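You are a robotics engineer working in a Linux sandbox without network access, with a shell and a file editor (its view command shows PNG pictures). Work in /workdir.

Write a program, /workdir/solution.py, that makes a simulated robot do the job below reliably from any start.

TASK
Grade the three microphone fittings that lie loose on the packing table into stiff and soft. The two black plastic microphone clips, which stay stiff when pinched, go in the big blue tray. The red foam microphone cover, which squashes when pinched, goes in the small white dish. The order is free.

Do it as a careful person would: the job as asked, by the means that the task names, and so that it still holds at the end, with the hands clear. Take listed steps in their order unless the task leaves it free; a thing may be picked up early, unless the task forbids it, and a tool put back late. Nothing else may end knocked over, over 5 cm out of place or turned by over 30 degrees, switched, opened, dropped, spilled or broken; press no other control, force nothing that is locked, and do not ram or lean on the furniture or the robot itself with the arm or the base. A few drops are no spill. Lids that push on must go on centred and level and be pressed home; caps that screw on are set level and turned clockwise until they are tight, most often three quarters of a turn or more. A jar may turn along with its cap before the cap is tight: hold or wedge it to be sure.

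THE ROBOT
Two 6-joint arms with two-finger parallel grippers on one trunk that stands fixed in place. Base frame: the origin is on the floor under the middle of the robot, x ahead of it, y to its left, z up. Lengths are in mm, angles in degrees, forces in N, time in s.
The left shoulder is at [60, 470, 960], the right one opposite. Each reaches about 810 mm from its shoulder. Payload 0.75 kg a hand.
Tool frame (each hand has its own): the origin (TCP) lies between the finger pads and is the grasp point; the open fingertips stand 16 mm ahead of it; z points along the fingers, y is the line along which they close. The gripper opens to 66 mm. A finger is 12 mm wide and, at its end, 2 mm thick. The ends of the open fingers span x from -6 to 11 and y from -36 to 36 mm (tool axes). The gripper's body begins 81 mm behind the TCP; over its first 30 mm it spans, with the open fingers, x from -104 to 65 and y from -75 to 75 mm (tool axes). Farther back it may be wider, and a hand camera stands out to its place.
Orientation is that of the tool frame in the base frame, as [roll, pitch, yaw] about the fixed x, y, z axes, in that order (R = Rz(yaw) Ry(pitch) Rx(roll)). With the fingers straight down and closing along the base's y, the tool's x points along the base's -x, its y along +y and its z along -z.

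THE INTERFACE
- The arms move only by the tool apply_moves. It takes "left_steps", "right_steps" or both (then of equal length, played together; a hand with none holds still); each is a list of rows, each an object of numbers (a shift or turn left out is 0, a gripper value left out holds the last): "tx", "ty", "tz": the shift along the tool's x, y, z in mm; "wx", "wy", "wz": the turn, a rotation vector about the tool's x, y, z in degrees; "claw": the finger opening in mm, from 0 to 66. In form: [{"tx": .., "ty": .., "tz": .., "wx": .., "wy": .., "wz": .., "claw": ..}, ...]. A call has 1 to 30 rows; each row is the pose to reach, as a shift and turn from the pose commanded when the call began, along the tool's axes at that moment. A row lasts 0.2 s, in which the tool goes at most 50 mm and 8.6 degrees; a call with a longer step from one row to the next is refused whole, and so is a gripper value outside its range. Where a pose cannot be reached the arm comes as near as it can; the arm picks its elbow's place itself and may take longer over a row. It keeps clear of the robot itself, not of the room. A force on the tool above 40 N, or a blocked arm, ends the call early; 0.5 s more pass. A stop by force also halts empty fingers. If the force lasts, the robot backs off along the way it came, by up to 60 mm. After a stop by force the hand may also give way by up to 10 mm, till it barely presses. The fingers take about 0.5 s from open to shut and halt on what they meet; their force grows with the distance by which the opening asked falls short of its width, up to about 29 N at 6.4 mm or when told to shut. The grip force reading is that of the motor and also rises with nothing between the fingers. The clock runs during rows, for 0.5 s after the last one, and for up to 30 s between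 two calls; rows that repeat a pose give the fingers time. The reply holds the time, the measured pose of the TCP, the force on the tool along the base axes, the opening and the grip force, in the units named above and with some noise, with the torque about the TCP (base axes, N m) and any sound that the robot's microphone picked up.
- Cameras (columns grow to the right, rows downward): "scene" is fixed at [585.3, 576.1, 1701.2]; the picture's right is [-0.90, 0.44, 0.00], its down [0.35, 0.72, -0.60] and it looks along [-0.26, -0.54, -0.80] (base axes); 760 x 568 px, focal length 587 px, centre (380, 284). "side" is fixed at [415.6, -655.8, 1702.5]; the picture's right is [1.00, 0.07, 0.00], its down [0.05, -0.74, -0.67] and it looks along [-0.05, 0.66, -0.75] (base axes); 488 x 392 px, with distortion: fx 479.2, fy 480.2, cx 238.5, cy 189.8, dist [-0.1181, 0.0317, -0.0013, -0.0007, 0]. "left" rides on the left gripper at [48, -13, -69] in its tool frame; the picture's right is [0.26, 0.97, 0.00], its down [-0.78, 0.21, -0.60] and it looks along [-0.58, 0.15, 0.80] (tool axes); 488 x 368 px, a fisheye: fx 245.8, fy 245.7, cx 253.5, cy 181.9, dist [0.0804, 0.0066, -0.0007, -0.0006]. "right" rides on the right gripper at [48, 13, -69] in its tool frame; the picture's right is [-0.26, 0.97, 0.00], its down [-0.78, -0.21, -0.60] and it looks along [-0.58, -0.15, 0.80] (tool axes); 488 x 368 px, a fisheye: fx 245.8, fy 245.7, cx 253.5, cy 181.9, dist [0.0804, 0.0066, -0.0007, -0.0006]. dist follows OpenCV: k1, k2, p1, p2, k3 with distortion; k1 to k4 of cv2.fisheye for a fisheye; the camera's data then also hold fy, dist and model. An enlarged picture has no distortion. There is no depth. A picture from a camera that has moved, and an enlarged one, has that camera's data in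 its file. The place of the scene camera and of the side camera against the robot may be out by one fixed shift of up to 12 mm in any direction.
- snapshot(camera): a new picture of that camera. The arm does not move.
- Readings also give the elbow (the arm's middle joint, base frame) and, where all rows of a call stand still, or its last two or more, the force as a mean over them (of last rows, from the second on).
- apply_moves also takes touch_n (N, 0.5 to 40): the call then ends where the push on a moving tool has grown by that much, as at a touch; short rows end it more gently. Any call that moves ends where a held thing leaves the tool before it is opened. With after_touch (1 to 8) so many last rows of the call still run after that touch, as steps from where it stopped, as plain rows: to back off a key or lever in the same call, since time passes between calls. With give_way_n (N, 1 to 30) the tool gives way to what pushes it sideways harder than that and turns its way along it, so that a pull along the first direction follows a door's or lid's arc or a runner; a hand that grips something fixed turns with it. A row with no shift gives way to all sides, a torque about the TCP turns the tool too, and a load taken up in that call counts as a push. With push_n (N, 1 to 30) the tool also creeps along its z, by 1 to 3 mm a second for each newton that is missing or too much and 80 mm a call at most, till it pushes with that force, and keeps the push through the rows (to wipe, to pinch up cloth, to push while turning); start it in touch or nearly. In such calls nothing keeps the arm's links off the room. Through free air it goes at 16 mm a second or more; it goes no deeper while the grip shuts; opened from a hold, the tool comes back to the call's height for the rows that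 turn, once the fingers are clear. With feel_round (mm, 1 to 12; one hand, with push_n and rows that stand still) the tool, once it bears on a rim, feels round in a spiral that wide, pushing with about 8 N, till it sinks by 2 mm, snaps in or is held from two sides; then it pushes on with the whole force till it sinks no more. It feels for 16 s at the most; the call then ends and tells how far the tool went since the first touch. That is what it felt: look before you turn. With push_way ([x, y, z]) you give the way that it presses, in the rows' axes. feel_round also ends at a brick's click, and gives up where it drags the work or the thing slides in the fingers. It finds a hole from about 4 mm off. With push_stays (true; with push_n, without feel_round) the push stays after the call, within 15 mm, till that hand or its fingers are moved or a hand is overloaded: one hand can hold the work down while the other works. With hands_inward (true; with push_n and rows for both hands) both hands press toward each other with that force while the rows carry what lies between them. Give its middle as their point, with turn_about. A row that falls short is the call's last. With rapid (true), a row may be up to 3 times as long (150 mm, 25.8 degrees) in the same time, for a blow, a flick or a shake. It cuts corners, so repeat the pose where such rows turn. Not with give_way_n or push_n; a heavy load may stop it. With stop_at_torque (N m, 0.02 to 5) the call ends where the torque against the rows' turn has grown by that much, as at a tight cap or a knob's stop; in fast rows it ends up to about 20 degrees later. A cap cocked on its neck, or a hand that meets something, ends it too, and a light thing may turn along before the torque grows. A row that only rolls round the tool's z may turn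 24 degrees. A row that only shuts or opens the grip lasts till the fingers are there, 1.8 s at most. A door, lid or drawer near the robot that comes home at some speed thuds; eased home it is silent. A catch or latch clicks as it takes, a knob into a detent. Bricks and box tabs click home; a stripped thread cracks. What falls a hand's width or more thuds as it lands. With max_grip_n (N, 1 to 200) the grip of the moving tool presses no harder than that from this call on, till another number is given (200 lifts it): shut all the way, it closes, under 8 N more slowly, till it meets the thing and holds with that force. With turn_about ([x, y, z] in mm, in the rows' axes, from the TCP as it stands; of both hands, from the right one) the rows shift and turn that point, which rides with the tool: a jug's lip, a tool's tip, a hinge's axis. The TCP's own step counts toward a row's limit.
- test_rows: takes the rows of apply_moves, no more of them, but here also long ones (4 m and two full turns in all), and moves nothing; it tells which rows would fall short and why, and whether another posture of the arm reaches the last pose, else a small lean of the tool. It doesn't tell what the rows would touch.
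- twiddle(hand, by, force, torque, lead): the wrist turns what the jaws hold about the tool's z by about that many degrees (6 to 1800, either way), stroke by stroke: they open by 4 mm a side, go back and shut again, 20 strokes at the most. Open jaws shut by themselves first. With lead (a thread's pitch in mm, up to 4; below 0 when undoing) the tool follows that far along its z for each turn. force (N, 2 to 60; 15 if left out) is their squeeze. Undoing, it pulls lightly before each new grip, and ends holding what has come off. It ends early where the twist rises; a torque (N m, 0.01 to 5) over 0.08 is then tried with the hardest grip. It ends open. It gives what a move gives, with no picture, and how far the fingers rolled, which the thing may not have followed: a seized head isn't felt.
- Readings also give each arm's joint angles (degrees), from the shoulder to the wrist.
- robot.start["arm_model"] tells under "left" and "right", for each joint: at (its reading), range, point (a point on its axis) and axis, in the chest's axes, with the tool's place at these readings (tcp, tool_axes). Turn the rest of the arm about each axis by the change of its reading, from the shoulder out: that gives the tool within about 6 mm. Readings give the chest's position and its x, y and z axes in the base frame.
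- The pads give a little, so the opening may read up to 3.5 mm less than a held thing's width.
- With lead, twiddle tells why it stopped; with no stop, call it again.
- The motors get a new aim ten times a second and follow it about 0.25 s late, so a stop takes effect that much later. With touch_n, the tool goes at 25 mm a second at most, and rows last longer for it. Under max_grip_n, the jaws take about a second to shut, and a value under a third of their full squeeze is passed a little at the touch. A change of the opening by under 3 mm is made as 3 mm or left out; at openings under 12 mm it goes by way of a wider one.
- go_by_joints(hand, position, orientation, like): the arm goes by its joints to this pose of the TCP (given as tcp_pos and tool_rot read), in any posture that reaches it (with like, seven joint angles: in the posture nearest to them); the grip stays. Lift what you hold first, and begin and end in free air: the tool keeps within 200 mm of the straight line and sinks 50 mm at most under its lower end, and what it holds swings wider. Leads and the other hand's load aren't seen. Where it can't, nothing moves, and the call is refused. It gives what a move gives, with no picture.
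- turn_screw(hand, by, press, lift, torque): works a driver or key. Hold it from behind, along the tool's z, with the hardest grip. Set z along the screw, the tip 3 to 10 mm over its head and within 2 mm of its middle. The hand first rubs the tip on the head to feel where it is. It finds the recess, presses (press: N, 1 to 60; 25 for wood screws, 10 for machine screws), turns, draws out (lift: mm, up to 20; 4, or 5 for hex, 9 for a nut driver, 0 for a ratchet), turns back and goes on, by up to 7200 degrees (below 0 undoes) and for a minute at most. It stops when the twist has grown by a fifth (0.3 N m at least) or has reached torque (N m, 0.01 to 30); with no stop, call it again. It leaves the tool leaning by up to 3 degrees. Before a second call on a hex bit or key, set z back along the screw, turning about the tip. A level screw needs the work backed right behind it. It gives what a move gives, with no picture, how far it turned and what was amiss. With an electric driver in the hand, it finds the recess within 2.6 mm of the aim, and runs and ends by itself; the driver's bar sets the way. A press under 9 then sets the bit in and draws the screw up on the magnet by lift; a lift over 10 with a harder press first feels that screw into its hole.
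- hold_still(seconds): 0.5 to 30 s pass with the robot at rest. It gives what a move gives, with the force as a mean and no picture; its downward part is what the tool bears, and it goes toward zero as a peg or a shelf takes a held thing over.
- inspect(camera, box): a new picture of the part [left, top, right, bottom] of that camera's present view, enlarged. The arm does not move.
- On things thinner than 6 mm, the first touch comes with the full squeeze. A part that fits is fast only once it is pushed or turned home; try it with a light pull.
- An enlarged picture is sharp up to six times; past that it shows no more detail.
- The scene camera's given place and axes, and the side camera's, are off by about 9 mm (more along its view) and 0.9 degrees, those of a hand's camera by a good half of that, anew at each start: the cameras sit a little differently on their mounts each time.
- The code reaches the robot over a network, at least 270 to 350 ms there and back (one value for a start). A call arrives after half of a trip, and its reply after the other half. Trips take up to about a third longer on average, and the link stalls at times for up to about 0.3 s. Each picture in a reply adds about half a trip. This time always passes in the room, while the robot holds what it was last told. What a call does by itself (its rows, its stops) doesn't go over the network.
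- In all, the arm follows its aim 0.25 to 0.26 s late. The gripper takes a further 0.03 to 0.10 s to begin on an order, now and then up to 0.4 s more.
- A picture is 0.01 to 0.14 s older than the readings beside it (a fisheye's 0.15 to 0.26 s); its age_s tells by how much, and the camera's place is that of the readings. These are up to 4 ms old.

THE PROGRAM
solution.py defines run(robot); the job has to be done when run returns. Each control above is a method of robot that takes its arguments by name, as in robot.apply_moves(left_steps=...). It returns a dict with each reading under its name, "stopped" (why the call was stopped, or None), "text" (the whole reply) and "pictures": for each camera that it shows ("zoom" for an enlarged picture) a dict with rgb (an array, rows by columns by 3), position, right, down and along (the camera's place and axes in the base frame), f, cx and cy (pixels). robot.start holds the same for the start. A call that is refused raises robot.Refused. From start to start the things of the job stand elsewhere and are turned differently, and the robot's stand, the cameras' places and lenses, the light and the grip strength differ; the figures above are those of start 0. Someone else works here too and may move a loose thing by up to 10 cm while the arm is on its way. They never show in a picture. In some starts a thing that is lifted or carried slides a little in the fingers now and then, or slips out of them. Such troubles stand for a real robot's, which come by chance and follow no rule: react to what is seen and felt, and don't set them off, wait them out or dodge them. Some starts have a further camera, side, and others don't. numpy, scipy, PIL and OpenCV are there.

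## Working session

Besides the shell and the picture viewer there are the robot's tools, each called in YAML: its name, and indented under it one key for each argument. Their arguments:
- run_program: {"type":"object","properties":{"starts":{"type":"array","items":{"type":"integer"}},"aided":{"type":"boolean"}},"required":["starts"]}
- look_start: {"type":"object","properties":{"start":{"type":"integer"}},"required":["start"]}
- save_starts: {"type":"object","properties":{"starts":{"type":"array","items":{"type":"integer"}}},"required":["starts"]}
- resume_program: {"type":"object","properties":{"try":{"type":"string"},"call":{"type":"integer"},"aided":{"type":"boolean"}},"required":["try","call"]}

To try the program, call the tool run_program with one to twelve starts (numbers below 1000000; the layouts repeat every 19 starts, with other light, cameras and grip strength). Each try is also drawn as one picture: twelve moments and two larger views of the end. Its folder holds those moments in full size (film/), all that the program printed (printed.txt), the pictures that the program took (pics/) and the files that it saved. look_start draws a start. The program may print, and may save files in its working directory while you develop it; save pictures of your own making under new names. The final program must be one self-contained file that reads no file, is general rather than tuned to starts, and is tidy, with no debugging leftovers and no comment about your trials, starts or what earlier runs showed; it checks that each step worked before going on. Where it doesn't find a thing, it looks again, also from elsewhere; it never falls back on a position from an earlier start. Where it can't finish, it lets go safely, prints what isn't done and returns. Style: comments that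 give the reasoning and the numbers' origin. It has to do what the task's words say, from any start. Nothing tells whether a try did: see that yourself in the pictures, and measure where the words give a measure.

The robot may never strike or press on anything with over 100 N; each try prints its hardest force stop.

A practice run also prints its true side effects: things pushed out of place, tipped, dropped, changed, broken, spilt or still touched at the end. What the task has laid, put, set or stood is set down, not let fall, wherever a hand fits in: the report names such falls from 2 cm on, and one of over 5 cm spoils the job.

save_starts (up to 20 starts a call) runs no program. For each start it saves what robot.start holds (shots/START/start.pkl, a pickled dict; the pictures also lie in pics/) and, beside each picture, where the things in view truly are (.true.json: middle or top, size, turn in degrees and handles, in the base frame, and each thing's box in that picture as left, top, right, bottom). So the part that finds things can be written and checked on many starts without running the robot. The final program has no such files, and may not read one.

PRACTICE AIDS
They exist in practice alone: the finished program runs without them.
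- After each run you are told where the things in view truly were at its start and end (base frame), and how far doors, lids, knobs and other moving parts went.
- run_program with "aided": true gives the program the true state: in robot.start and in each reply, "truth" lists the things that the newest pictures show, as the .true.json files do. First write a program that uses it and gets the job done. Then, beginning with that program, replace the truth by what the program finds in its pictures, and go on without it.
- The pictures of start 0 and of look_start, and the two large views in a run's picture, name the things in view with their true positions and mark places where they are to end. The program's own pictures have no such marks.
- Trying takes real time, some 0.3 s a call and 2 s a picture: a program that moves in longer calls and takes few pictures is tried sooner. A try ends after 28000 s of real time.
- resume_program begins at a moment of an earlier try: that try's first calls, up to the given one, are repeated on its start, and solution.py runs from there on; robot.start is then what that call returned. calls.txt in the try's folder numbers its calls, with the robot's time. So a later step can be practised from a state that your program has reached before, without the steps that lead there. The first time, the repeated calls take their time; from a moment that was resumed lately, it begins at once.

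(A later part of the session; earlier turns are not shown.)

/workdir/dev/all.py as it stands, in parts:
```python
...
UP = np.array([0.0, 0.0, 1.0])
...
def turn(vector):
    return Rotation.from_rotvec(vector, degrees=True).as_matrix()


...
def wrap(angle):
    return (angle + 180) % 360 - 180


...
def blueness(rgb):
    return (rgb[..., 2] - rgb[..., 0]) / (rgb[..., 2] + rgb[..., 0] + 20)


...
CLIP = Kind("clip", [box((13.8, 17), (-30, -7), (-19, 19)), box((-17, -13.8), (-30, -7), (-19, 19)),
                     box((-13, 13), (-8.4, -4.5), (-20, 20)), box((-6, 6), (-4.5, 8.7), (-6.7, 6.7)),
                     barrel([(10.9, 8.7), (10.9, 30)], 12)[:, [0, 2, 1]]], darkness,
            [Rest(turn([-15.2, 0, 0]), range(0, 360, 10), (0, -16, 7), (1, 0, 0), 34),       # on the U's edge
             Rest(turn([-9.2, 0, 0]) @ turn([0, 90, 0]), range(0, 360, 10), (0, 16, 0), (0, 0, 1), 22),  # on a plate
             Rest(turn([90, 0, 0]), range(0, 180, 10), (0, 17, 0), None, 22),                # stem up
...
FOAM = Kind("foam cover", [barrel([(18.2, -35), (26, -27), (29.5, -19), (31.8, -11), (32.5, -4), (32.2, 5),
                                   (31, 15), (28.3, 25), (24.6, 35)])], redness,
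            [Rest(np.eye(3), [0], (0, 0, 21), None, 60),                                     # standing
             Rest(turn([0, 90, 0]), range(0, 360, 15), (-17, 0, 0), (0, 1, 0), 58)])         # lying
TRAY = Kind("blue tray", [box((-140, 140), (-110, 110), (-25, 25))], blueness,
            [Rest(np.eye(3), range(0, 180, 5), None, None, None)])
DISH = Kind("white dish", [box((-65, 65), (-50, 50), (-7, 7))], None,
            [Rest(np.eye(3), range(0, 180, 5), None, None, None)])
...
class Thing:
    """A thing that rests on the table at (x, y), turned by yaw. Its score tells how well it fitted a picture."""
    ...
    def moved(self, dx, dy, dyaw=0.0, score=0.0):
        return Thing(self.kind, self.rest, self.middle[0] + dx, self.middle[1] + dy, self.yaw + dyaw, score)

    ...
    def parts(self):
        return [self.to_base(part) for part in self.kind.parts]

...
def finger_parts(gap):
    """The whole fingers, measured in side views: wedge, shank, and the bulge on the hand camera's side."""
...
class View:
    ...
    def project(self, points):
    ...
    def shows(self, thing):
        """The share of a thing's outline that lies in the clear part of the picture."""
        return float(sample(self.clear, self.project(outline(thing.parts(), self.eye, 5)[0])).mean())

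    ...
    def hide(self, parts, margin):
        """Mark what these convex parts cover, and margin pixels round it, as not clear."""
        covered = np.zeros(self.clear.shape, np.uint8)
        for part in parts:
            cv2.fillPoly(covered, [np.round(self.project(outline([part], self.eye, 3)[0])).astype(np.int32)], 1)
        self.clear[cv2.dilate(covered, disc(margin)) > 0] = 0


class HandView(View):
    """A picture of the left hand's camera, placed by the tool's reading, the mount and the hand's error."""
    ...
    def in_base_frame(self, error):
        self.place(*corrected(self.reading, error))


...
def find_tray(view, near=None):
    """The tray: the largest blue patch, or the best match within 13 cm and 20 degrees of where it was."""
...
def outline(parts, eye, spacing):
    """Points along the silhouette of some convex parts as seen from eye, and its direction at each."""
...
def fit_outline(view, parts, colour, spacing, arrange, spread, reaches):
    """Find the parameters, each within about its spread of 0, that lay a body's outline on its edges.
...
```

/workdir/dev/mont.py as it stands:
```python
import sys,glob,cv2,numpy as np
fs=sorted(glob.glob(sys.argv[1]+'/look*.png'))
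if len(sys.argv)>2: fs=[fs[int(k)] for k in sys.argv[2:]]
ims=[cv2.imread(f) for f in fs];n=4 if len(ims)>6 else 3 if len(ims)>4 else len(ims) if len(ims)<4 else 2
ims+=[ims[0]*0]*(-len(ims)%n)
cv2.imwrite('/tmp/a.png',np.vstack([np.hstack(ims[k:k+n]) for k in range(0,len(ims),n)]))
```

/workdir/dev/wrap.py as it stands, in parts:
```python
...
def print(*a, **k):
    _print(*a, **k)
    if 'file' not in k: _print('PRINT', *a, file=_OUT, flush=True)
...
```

View /tmp/a.png

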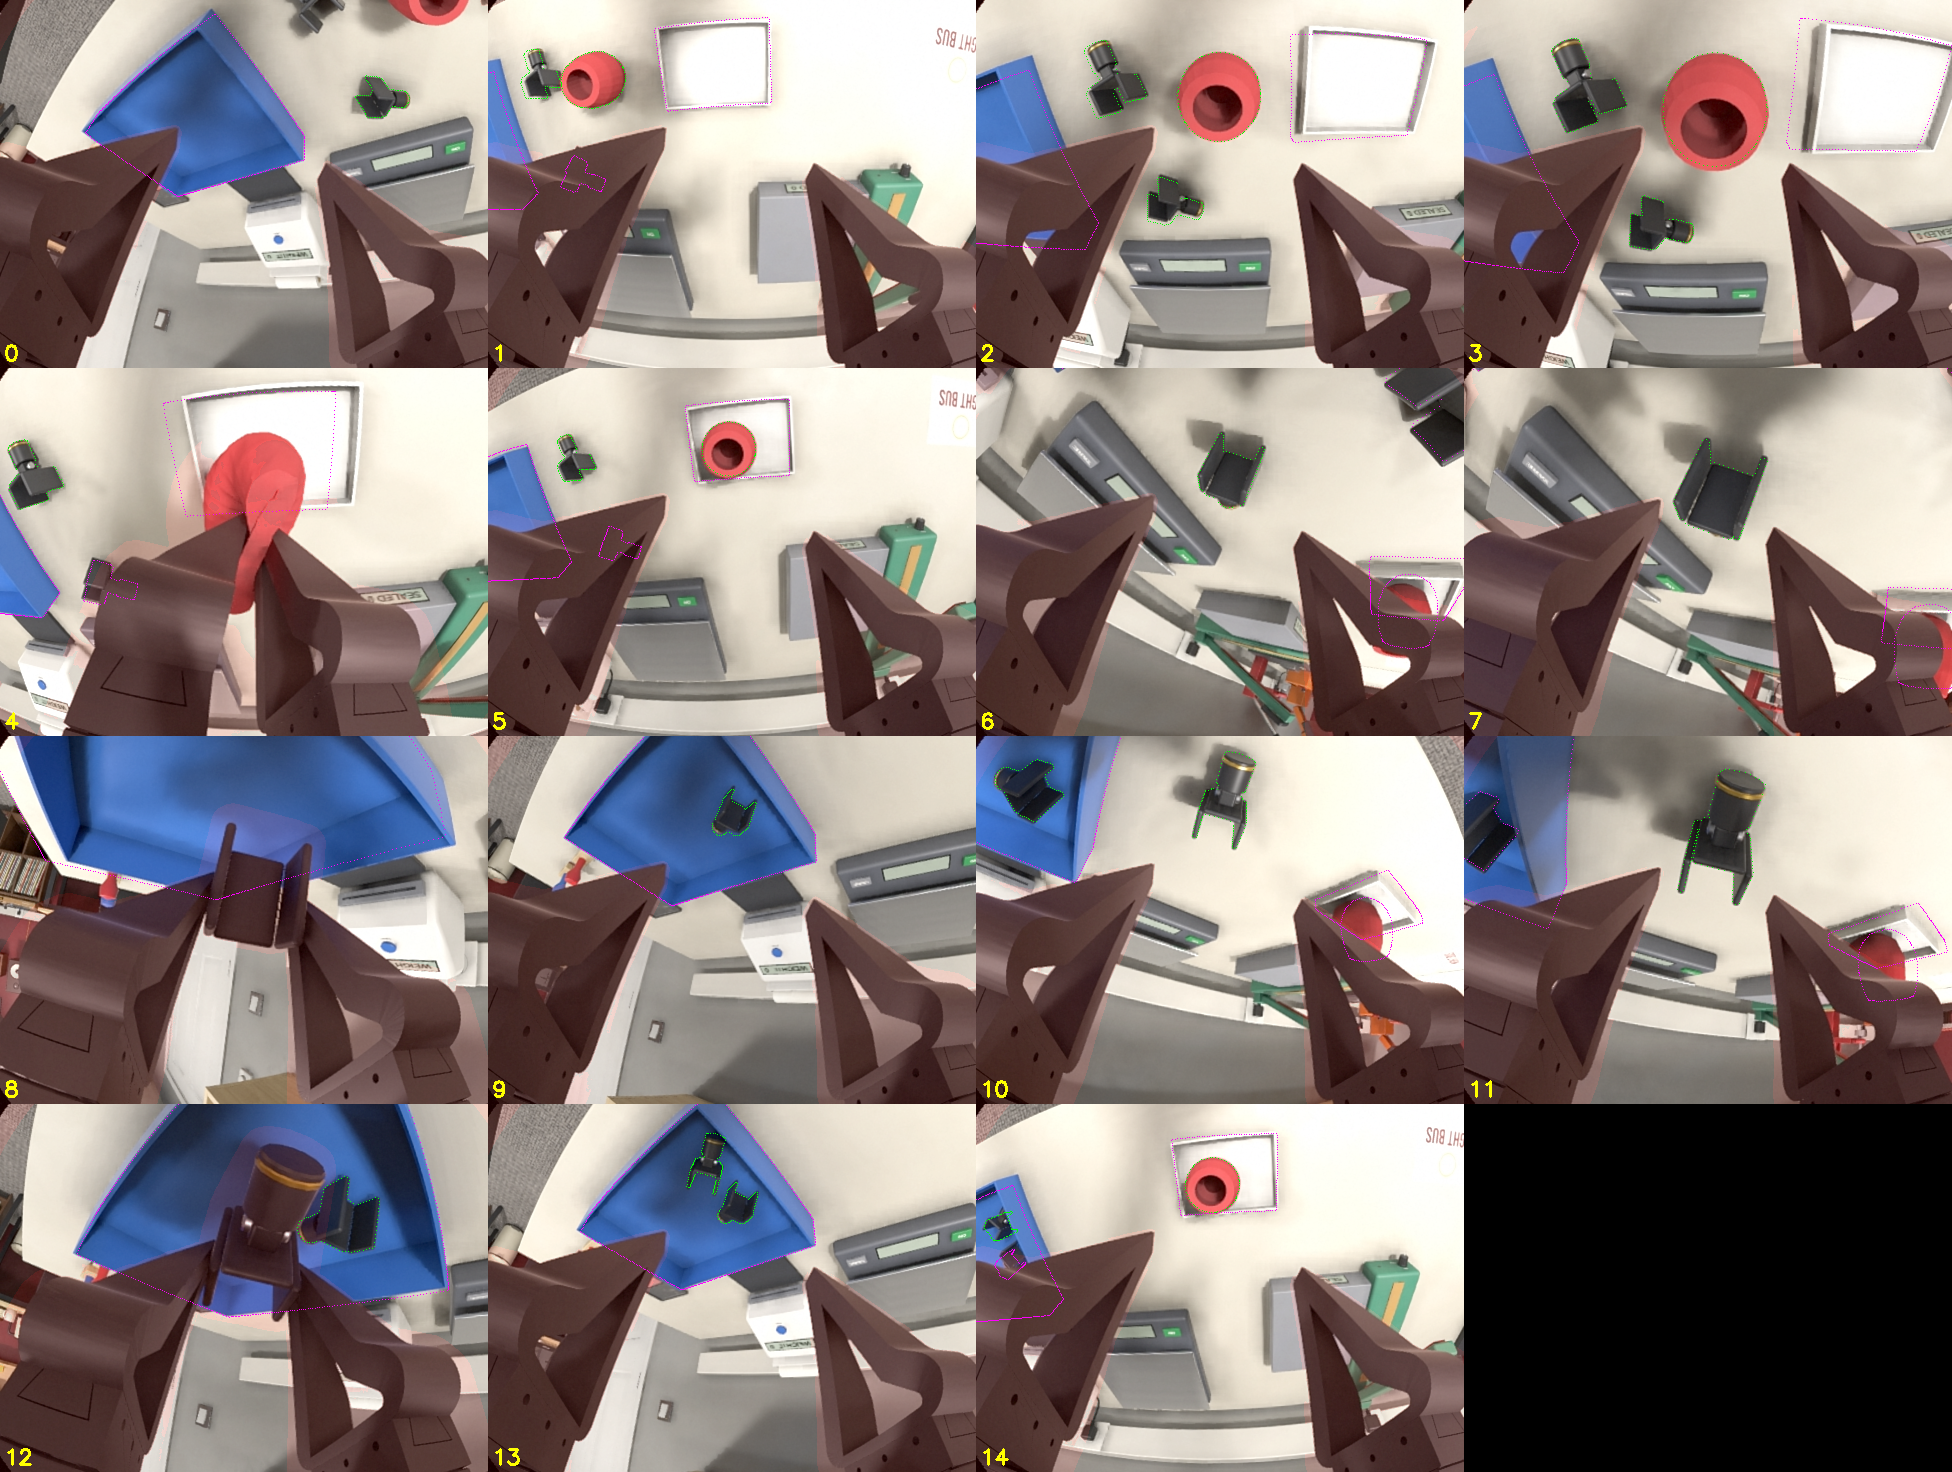

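```bash
cd /workdir/dev; cat > replay.py <<'E'
import pickle,json,glob,sys,time
exec(open('/workdir/dev/all.py').read())
KINDS={k.name:k for k in (CLIP,FOAM,TRAY,DISH)}
def thing(d): return d and Thing(KINDS[d[0]],KINDS[d[0]].rests[d[1]],d[2],d[3],d[4],d[5])
def D(t): return t and (round(t.middle[0],1).item(),round(t.middle[1],1).item(),round(float(wrap(t.yaw)),1),round(float(t.score),2))
def load(run):
    out=[]
    for l in pickle.load(open(f'/workdir/runs/{run}/looks.pkl','rb')):
        v=HandView(l['pic'],l['mount']);v.hide(finger_parts(l['gap']),3)
        if l['load'] is not None: v.hide([l['load']],15)
        v.in_base_frame(l['error']);out.append((v,l,[thing(d) for d in l['known']]))
    return out
E
cat > t1.py <<'E'
exec(open('replay.py').read())
tiles=[]
for run in sys.argv[1:]:
  for k,(v,l,K) in enumerate(load(run)):
    tray=K[0]
    if v.shows(tray)<.25 or l['load'] is None: continue
    g=find_tray(v,tray);print(run,k,np.round(l['error'],1),'shows %.2f'%v.shows(tray),D(tray),'search',D(g))
    for reaches in ((9,7,5,3,3),(24,16,10,6,4,3)):
      for guess in (tray,g):
        if not guess: continue
        def arrange(x): v.in_base_frame(l['error']+x[3:]);return turn(x[2]*UP)@guess.axes,guess.middle+[*x[:2],0]
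        x,sh=fit_outline(v,TRAY.parts,blueness(v.rgb),4,arrange,np.array([15,15,15,5,1,1.]),reaches);f=guess.moved(*x[:3],score=sh);print('    ',reaches[0],D(f),np.round(l['error']+x[3:],1))
    im=(255*(v.rgb/255)**.7).astype(np.uint8);im[v.clear<.5]//=2
    for q in v.project(outline(f.parts(),v.eye,3)[0]): cv2.circle(im,tuple(np.round(q).astype(int)),0,(0,255,0),-1)
    tiles.append(im)
cv2.imwrite('/tmp/a.png',cv2.resize(np.vstack([np.hstack(tiles[-4:-2]),np.hstack(tiles[-2:])])[:,:,::-1],None,fx=1.5,fy=1.5))
E
python3 t1.py 007_start0 007_start7; grep -E "LOOK|release|set_down" -A0 ../runs/007_start0/out.txt | cut -c1-200
```

```text
007_start0 9 [ 2.2 -3.3 -0.3] shows 0.26 (479.5, -107.3, 91.0, 1.0) search (471.5, -107.3, 91.0, 0.33)
     9 (473.7, -108.3, 90.8, 1.0) [ 2.8 -3.1 -0.5]
     9 (472.5, -108.5, 90.8, 1.0) [ 2.3 -3.2 -0.4]
     24 (473.7, -108.3, 90.8, 1.0) [ 2.8 -3.1 -0.5]
     24 (472.5, -108.5, 90.8, 1.0) [ 2.3 -3.2 -0.4]
007_start0 13 [ 4.3 -3.2 -0.1] shows 0.53 (472.0, -101.5, 91.0, 1.0) search (480.0, -101.5, 91.0, 0.4)
     9 (476.6, -99.8, 91.9, 1.0) [ 3.5 -2.8 -0.1]
     9 (476.7, -99.8, 91.9, 1.0) [ 3.4 -2.8 -0.1]
     24 (476.6, -99.8, 91.9, 1.0) [ 3.5 -2.8 -0.1]
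     24 (476.7, -99.8, 91.9, 1.0) [ 3.4 -2.8 -0.1]
007_start7 4 [4.5 0.6 2.8] shows 0.32 (521.9, -171.8, 88.0, 0.95) search None
     9 (501.2, -167.2, 85.8, 1.0) [ 6.1 -0.1  2.5]
     24 (501.2, -167.2, 85.8, 1.0) [ 6.1 -0.1  2.5]
007_start7 8 [-3.2  0.5  2.8] shows 0.44 (499.8, -164.6, 86.0, 0.99) search (523.8, -156.6, 86.0, 0.49)
     9 (500.1, -161.4, 85.9, 0.75) [-7.9 -1.2  3.7]
     9 (515.5, -168.0, 89.0, 1.0) [-2.4 -0.4  3.7]
     24 (515.2, -168.0, 89.0, 1.0) [-2.4 -0.4  3.8]
     24 (515.5, -168.0, 89.0, 1.0) [-2.4 -0.4  3.7]
007_start7 12 [-0.6 -0.2  3.9] shows 0.51 (492.8, -167.5, 88.0, 1.0) search (516.8, -159.5, 88.0, 0.37)
     9 (514.1, -160.8, 89.3, 0.95) [-1.   0.8  4. ]
     9 (514.2, -160.9, 89.3, 0.95) [-1.2  0.7  4. ]
     24 (514.1, -160.8, 89.3, 0.96) [-1.   0.8  4. ]
     24 (514.2, -160.9, 89.3, 0.96) [-1.2  0.7  4. ]
LOOK 0 call 6 err [ 6.6 -4.1  0.2] (484.6, -121.8, 92, 0.92, 0.84) (430.5, 352.5, 90, 0.63) []
--
LOOK 1 call 9 err [ 6.6 -4.1  0.2] (484.6, -121.8, 92, 0.92, 0.09) (417.3, 358.8, 90, 0.41) [('foam cover', 0, 421.0, 217.4, 1, 0.95), ('clip', 0, 358.2, 122.4, 40, 0.83)]
--
LOOK 2 call 11 err [ 4.  -3.3 -0.4] (483.2, -109.6, 92, 1.0, 0.57) (417.3, 358.8, 90, 0.41) [('foam cover', 0, 421.0, 217.4, 1, 0.95), ('clip', 0, 358.2, 122.4, 40, 0.83), ('clip', 1, 474.8, 146.4, 10
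--
LOOK 3 call 14 err [ 0.1 -3.3 -0.4] (479.5, -107.3, 91, 1.0, 0.27) (417.3, 358.8, 90, 0.41) [('foam cover', 0, 424.4, 224.6, 1, 0.98), ('clip', 0, 475.2, 147.5, 104, 0.83), ('clip', 0, 362.7, 136.1, 4
--
LOOK 4 call 18 err [ 3.6 -3.3 -0.4] (479.5, -107.3, 91, 1.0, 0.19) (417.3, 358.8, 90, 0.41) [('foam cover', 0, 424.2, 224.7, 4, 0.97), ('clip', 0, 475.8, 146.2, 103, 0.81), ('clip', 0, 361.9, 136.2, 3
--
  release [420 358 929   0   0 -17] ('foam cover', 0, 417.3, 358.8, 20, 0.0) tilt 0 room 12
--
LOOK 5 call 26 err [ 3.6 -3.3 -0.4] (479.5, -107.3, 91, 1.0, 0.22) (417.3, 358.8, 90, 0.41) [('clip', 0, 361.9, 136.2, 39, 0.76), ('clip', 0, 472.2, 143.5, 105, 0.81)]
--
  release [420 358 929   0   0 -17] ('foam cover', 0, 417.3, 358.8, 20, 0.0) tilt 0 room 12
--
== set_down call 29
--
LOOK 6 call 38 err [ 3.6 -3.3 -0.4] (479.5, -107.3, 91, 1.0, 0.14) (419.0, 362.0, 90, 0.41) [('clip', 0, 472.2, 143.5, 105, 0.81), ('foam cover', 0, 415.2, 355.4, 2, 0.97), ('clip', 0, 361.2, 127.6, 4
--
LOOK 7 call 42 err [ 3.7 -3.3 -0.4] (479.5, -107.3, 91, 1.0, 0.15) (419.0, 362.0, 90, 0.41) [('clip', 0, 361.2, 127.6, 40, 0.82), ('foam cover', 0, 418.9, 360.6, 6, 0.76), ('clip', 0, 477.5, 149.9, 10
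--
LOOK 8 call 46 err [ 2.2 -3.3 -0.3] (479.5, -107.3, 91, 1.0, 0.1) (419.0, 362.0, 90, 0.41) [('clip', 0, 361.2, 127.6, 40, 0.82), ('foam cover', 0, 418.9, 360.6, 6, 0.76), ('clip', 0, 475.5, 149.4, 103
--
  release [487 -24 908 -16 -17 -38] ('clip', 0, 478.1, -18.6, 52, 0.0) tilt 8 room 12
--
LOOK 9 call 55 err [ 2.1 -3.3 -0.3] (471.8, -108.6, 91, 1.0, 0.25) (419.0, 362.0, 90, 0.41) [('clip', 0, 361.2, 127.6, 40, 0.82), ('foam cover', 0, 418.9, 360.6, 6, 0.76)]
--
  release [487 -23 908 -19 -14 -54] ('clip', 0, 481.5, -15.2, 36, 0.0) tilt 8 room 12
--
== set_down call 60
--
LOOK 10 call 71 err [ 5.9 -2.9 -0.8] (480.7, -101.2, 92, 0.97, 0.73) (419.0, 362.0, 90, 0.41) [('clip', 0, 361.2, 127.6, 40, 0.82), ('foam cover', 0, 418.9, 360.6, 6, 0.76), ('clip', 1, 492.8, -61.5, 
--
LOOK 11 call 74 err [ 6.  -3.  -0.6] (474.7, -100.7, 90, 1.0, 0.61) (419.0, 362.0, 90, 0.41) [('foam cover', 0, 418.9, 360.6, 6, 0.76), ('clip', 1, 492.8, -61.5, 7, 0.84), ('clip', 0, 365.2, 138.6, 39
--
LOOK 12 call 78 err [ 4.3 -3.2 -0.1] (472.0, -101.5, 91, 1.0, 0.52) (419.0, 362.0, 90, 0.41) [('foam cover', 0, 418.9, 360.6, 6, 0.76), ('clip', 1, 492.8, -61.5, 7, 0.84), ('clip', 0, 363.6, 138.1, 38
--
  release [421 -25 903 -10  -7 -54] ('clip', 0, 412.3, -13.5, 36, 0.0) tilt 0 room 12
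--
LOOK 13 call 88 err [ 3.7 -2.7 -0. ] (476.5, -99.8, 92, 1.0, 0.53) (419.0, 362.0, 90, 0.41) [('foam cover', 0, 418.9, 360.6, 6, 0.76), ('clip', 1, 492.8, -61.5, 7, 0.84)]
--
  release [423 -24 903 -10  -7 -53] ('clip', 0, 415.0, -13.1, 37, 0.0) tilt 0 room 12
--
== set_down call 92
--
LOOK 14 call 103 err [ 7.3 -2.4 -0. ] (479.3, -98.1, 92, 0.94, 0.8) (419.0, 362.0, 90, 0.41) [('foam cover', 0, 418.9, 360.6, 6, 0.76), ('clip', 1, 490.9, -58.4, 7, 0.83), ('clip', 0, 417.9, -11.1, 38
--
LOOK 15 call 105 err [ 7.3 -2.4 -0. ] (479.3, -98.1, 92, 0.94, 0.16) (414.8, 365.2, 90, 0.31) [('clip', 1, 490.9, -58.4, 7, 0.83), ('clip', 0, 417.9, -11.1, 38, 0.68), ('foam cover', 0, 411.6, 359.1, 
```

View /tmp/a.png

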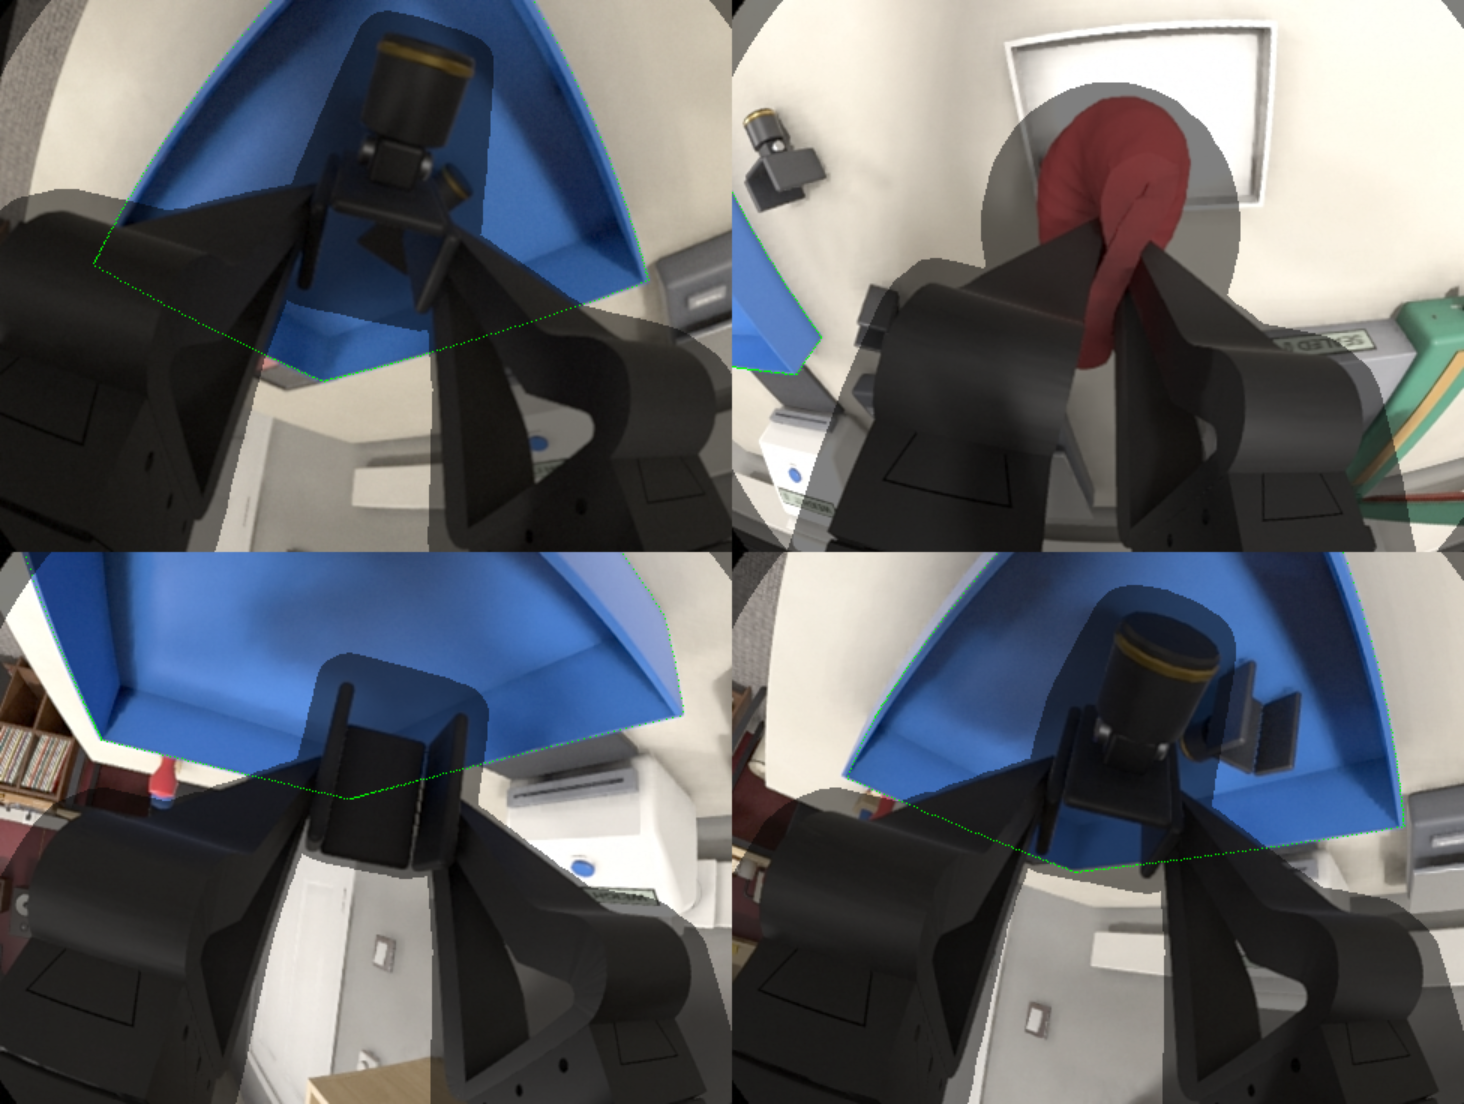

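```bash
cd /workdir/runs/007_start0; awk '/LOOK 8 /,/LOOK 10 /' out.txt | cut -c1-260 | grep -v "^     found"; sed -n 58,68p calls.txt | cut -c1-200; ls film; python3 /workdir/dev/mont.py . 7 8 9 10 11 14
```

```text
LOOK 8 call 46 err [ 2.2 -3.3 -0.3] (479.5, -107.3, 91, 1.0, 0.1) (419.0, 362.0, 90, 0.41) [('clip', 0, 361.2, 127.6, 40, 0.82), ('foam cover', 0, 418.9, 360.6, 6, 0.76), ('clip', 0, 475.5, 149.4, 103, 0.77)]
     truth [('micr', [358.0, 135.0, 878.0], 39.0, 15), ('micr', [468.0, 144.0, 878.0], 103.0, 15), ('foam', [416.0, 354.0, 898.0], None, None), ('pick', [420.0, 360.0, 867.0], 90.0, 0), ('outg', [470.0, -110.0, 885.0], 90.0, 0)]
  grasp [488 152 900   4 -16  13] roll 0 twist 50 room 12
   glide 47 [480 151 928   4 -16  13] D 527 miss [ 0.2 -0.1  1.7] 0.2deg F 6 gap 49.9 q6 60 t 83.4
   glide 48 [488 152 900   4 -16  13] D 524 miss [ 0.1 -0.9  0.3] 0.4deg F 7 gap 49.9 q6 60 t 85.0
   call 49 {'claw': 0.0} gap 32.9 F 29.1  {}
== place call 49
  release [487 -24 908 -16 -17 -38] ('clip', 0, 478.1, -18.6, 52, 0.0) tilt 8 room 12
   glide 50 [489 152 975   4 -16  13] D 547 miss [ -1.9   1.6 -23.7] 2.5deg F 10 gap 33.1 q6 57 t 89.7
   glide 51 [489 152 975   4 -16  13] D 547 miss [ 0.1 -0.3 -2.4] 0.2deg F 10 gap 33.1 q6 56 t 90.9
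   glide 52 [487 -24 975 -21 -21 -38] D 594 miss [ 2.5  3.8 24.5] 1.8deg F 31 gap 33.1 q6 13 t 94.0
   glide 53 [487 -24 975 -21 -21 -38] D 594 miss [ 2.  -0.5  5. ] 1.0deg F 10 gap 33.1 q6 13 t 95.3
   glide 54 [487 -24 975 -21 -21 -38] D 594 miss [-0.6 -1.5  0. ] 0.4deg F 5 gap 33.1 q6 13 t 96.3
LOOK 9 call 55 err [ 2.1 -3.3 -0.3] (471.8, -108.6, 91, 1.0, 0.25) (419.0, 362.0, 90, 0.41) [('clip', 0, 361.2, 127.6, 40, 0.82), ('foam cover', 0, 418.9, 360.6, 6, 0.76)]
     truth [('micr', [358.0, 135.0, 878.0], 39.0, 15), ('micr', [482.0, -33.0, 938.0], 49.0, 61), ('foam', [416.0, 354.0, 898.0], None, None), ('outg', [470.0, -110.0, 885.0], 90.0, 0)]
  release [487 -23 908 -19 -14 -54] ('clip', 0, 481.5, -15.2, 36, 0.0) tilt 8 room 12
   glide 56 [486 -26 978 -21 -22 -38] D 594 miss [-1.1  0.5 -5.2] 0.7deg F 34 gap 33.1 q6 13 t 99.2
   glide 57 [486 -26 978 -21 -22 -38] D 594 miss [-0.4 -0.6 -1.6] 0.5deg F 33 gap 33.1 q6 12 t 100.2
   glide 58 [487 -23 978 -24 -18 -54] D 594 miss [-1.3 -2.4 -7.2] 0.5deg F 20 gap 33.1 q6 -6 t 101.7
   glide 59 [487 -23 978 -24 -18 -54] D 594 miss [ 0.7 -0.3 -9.2] 0.6deg F 30 gap 33.1 q6 -6 t 102.8
   glide 60 [487 -23 978 -24 -18 -54] D 594 miss [-0.3  0.4 -8.8] 0.8deg F 31 gap 33.1 q6 -6 t 103.8
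== set_down call 60
   glide 61 [487 -23 920 -20 -15 -54] D 595 miss [ 1.   0.3 28.4] 2.3deg F 34 gap 32.9 q6 -6 t 106.1
   glide 62 [487 -23 920 -20 -15 -54] D 595 miss [ 2.8 -1.2 10.1] 1.1deg F 31 gap 32.9 q6 -5 t 108.0
   glide 63 [487 -23 920 -20 -15 -54] D 595 miss [ 2.3 -1.   9.6] 1.6deg F 33 gap 32.9 q6 -6 t 109.3
   glide 64 [487 -23 905 -19 -14 -54] D 595 miss [ 2.4 -1.6 24.8] 2.5deg F 25 gap 32.9 q6 -6 t 111.6
   call 65 {'claw': 44.0} gap 43.9 F 0.1  {}
   glide 66 [472  -3 944 -18 -13 -54] D 586 miss [ -2.1  -0.3 -26.7] 2.3deg F 32 gap 43.9 q6 -6 t 114.3
   glide 67 [472  -3 944 -18 -13 -54] D 586 miss [-1.6  1.5 -3.5] 0.8deg F 9 gap 43.9 q6 -6 t 115.7
   call 68 {'claw': 66.0} gap 66.0 F 0.0  {}
== check_home call 68
   glide 69 [470  -1 980 -18 -13 -54] D 594 miss [ 0.4  0.4 -2.2] 0.2deg F 8 gap 66.0 q6 -6 t 118.9
   glide 70 [ 429   65 1082  -15  -13  -49] D 578 miss [-0.4 -2.5  8.4] 1.8deg F 28 gap 66.0 q6 -2 t 120.6
LOOK 10 call 71 err [ 5.9 -2.9 -0.8] (480.7, -101.2, 92, 0.97, 0.73) (419.0, 362.0, 90, 0.41) [('clip', 0, 361.2, 127.6, 40, 0.82), ('foam cover', 0, 418.9, 360.6, 6, 0.76), ('clip', 1, 492.8, -61.5, 7, 0.84)]
58 101.7 s apply_moves
59 102.8 s apply_moves
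60 103.8 s apply_moves
61 106.1 s apply_moves
62 108.0 s apply_moves
63 109.3 s apply_moves
64 111.6 s apply_moves
65 112.9 s apply_moves
66 114.3 s apply_moves
67 115.7 s apply_moves
68 117.6 s apply_moves
00_0s.png
01_14s.png
02_33s.png
03_46s.png
04_59s.png
05_78s.png
06_90s.png
07_108s.png
08_121s.png
09_136s.png
10_161s.png
11_179s.png
```

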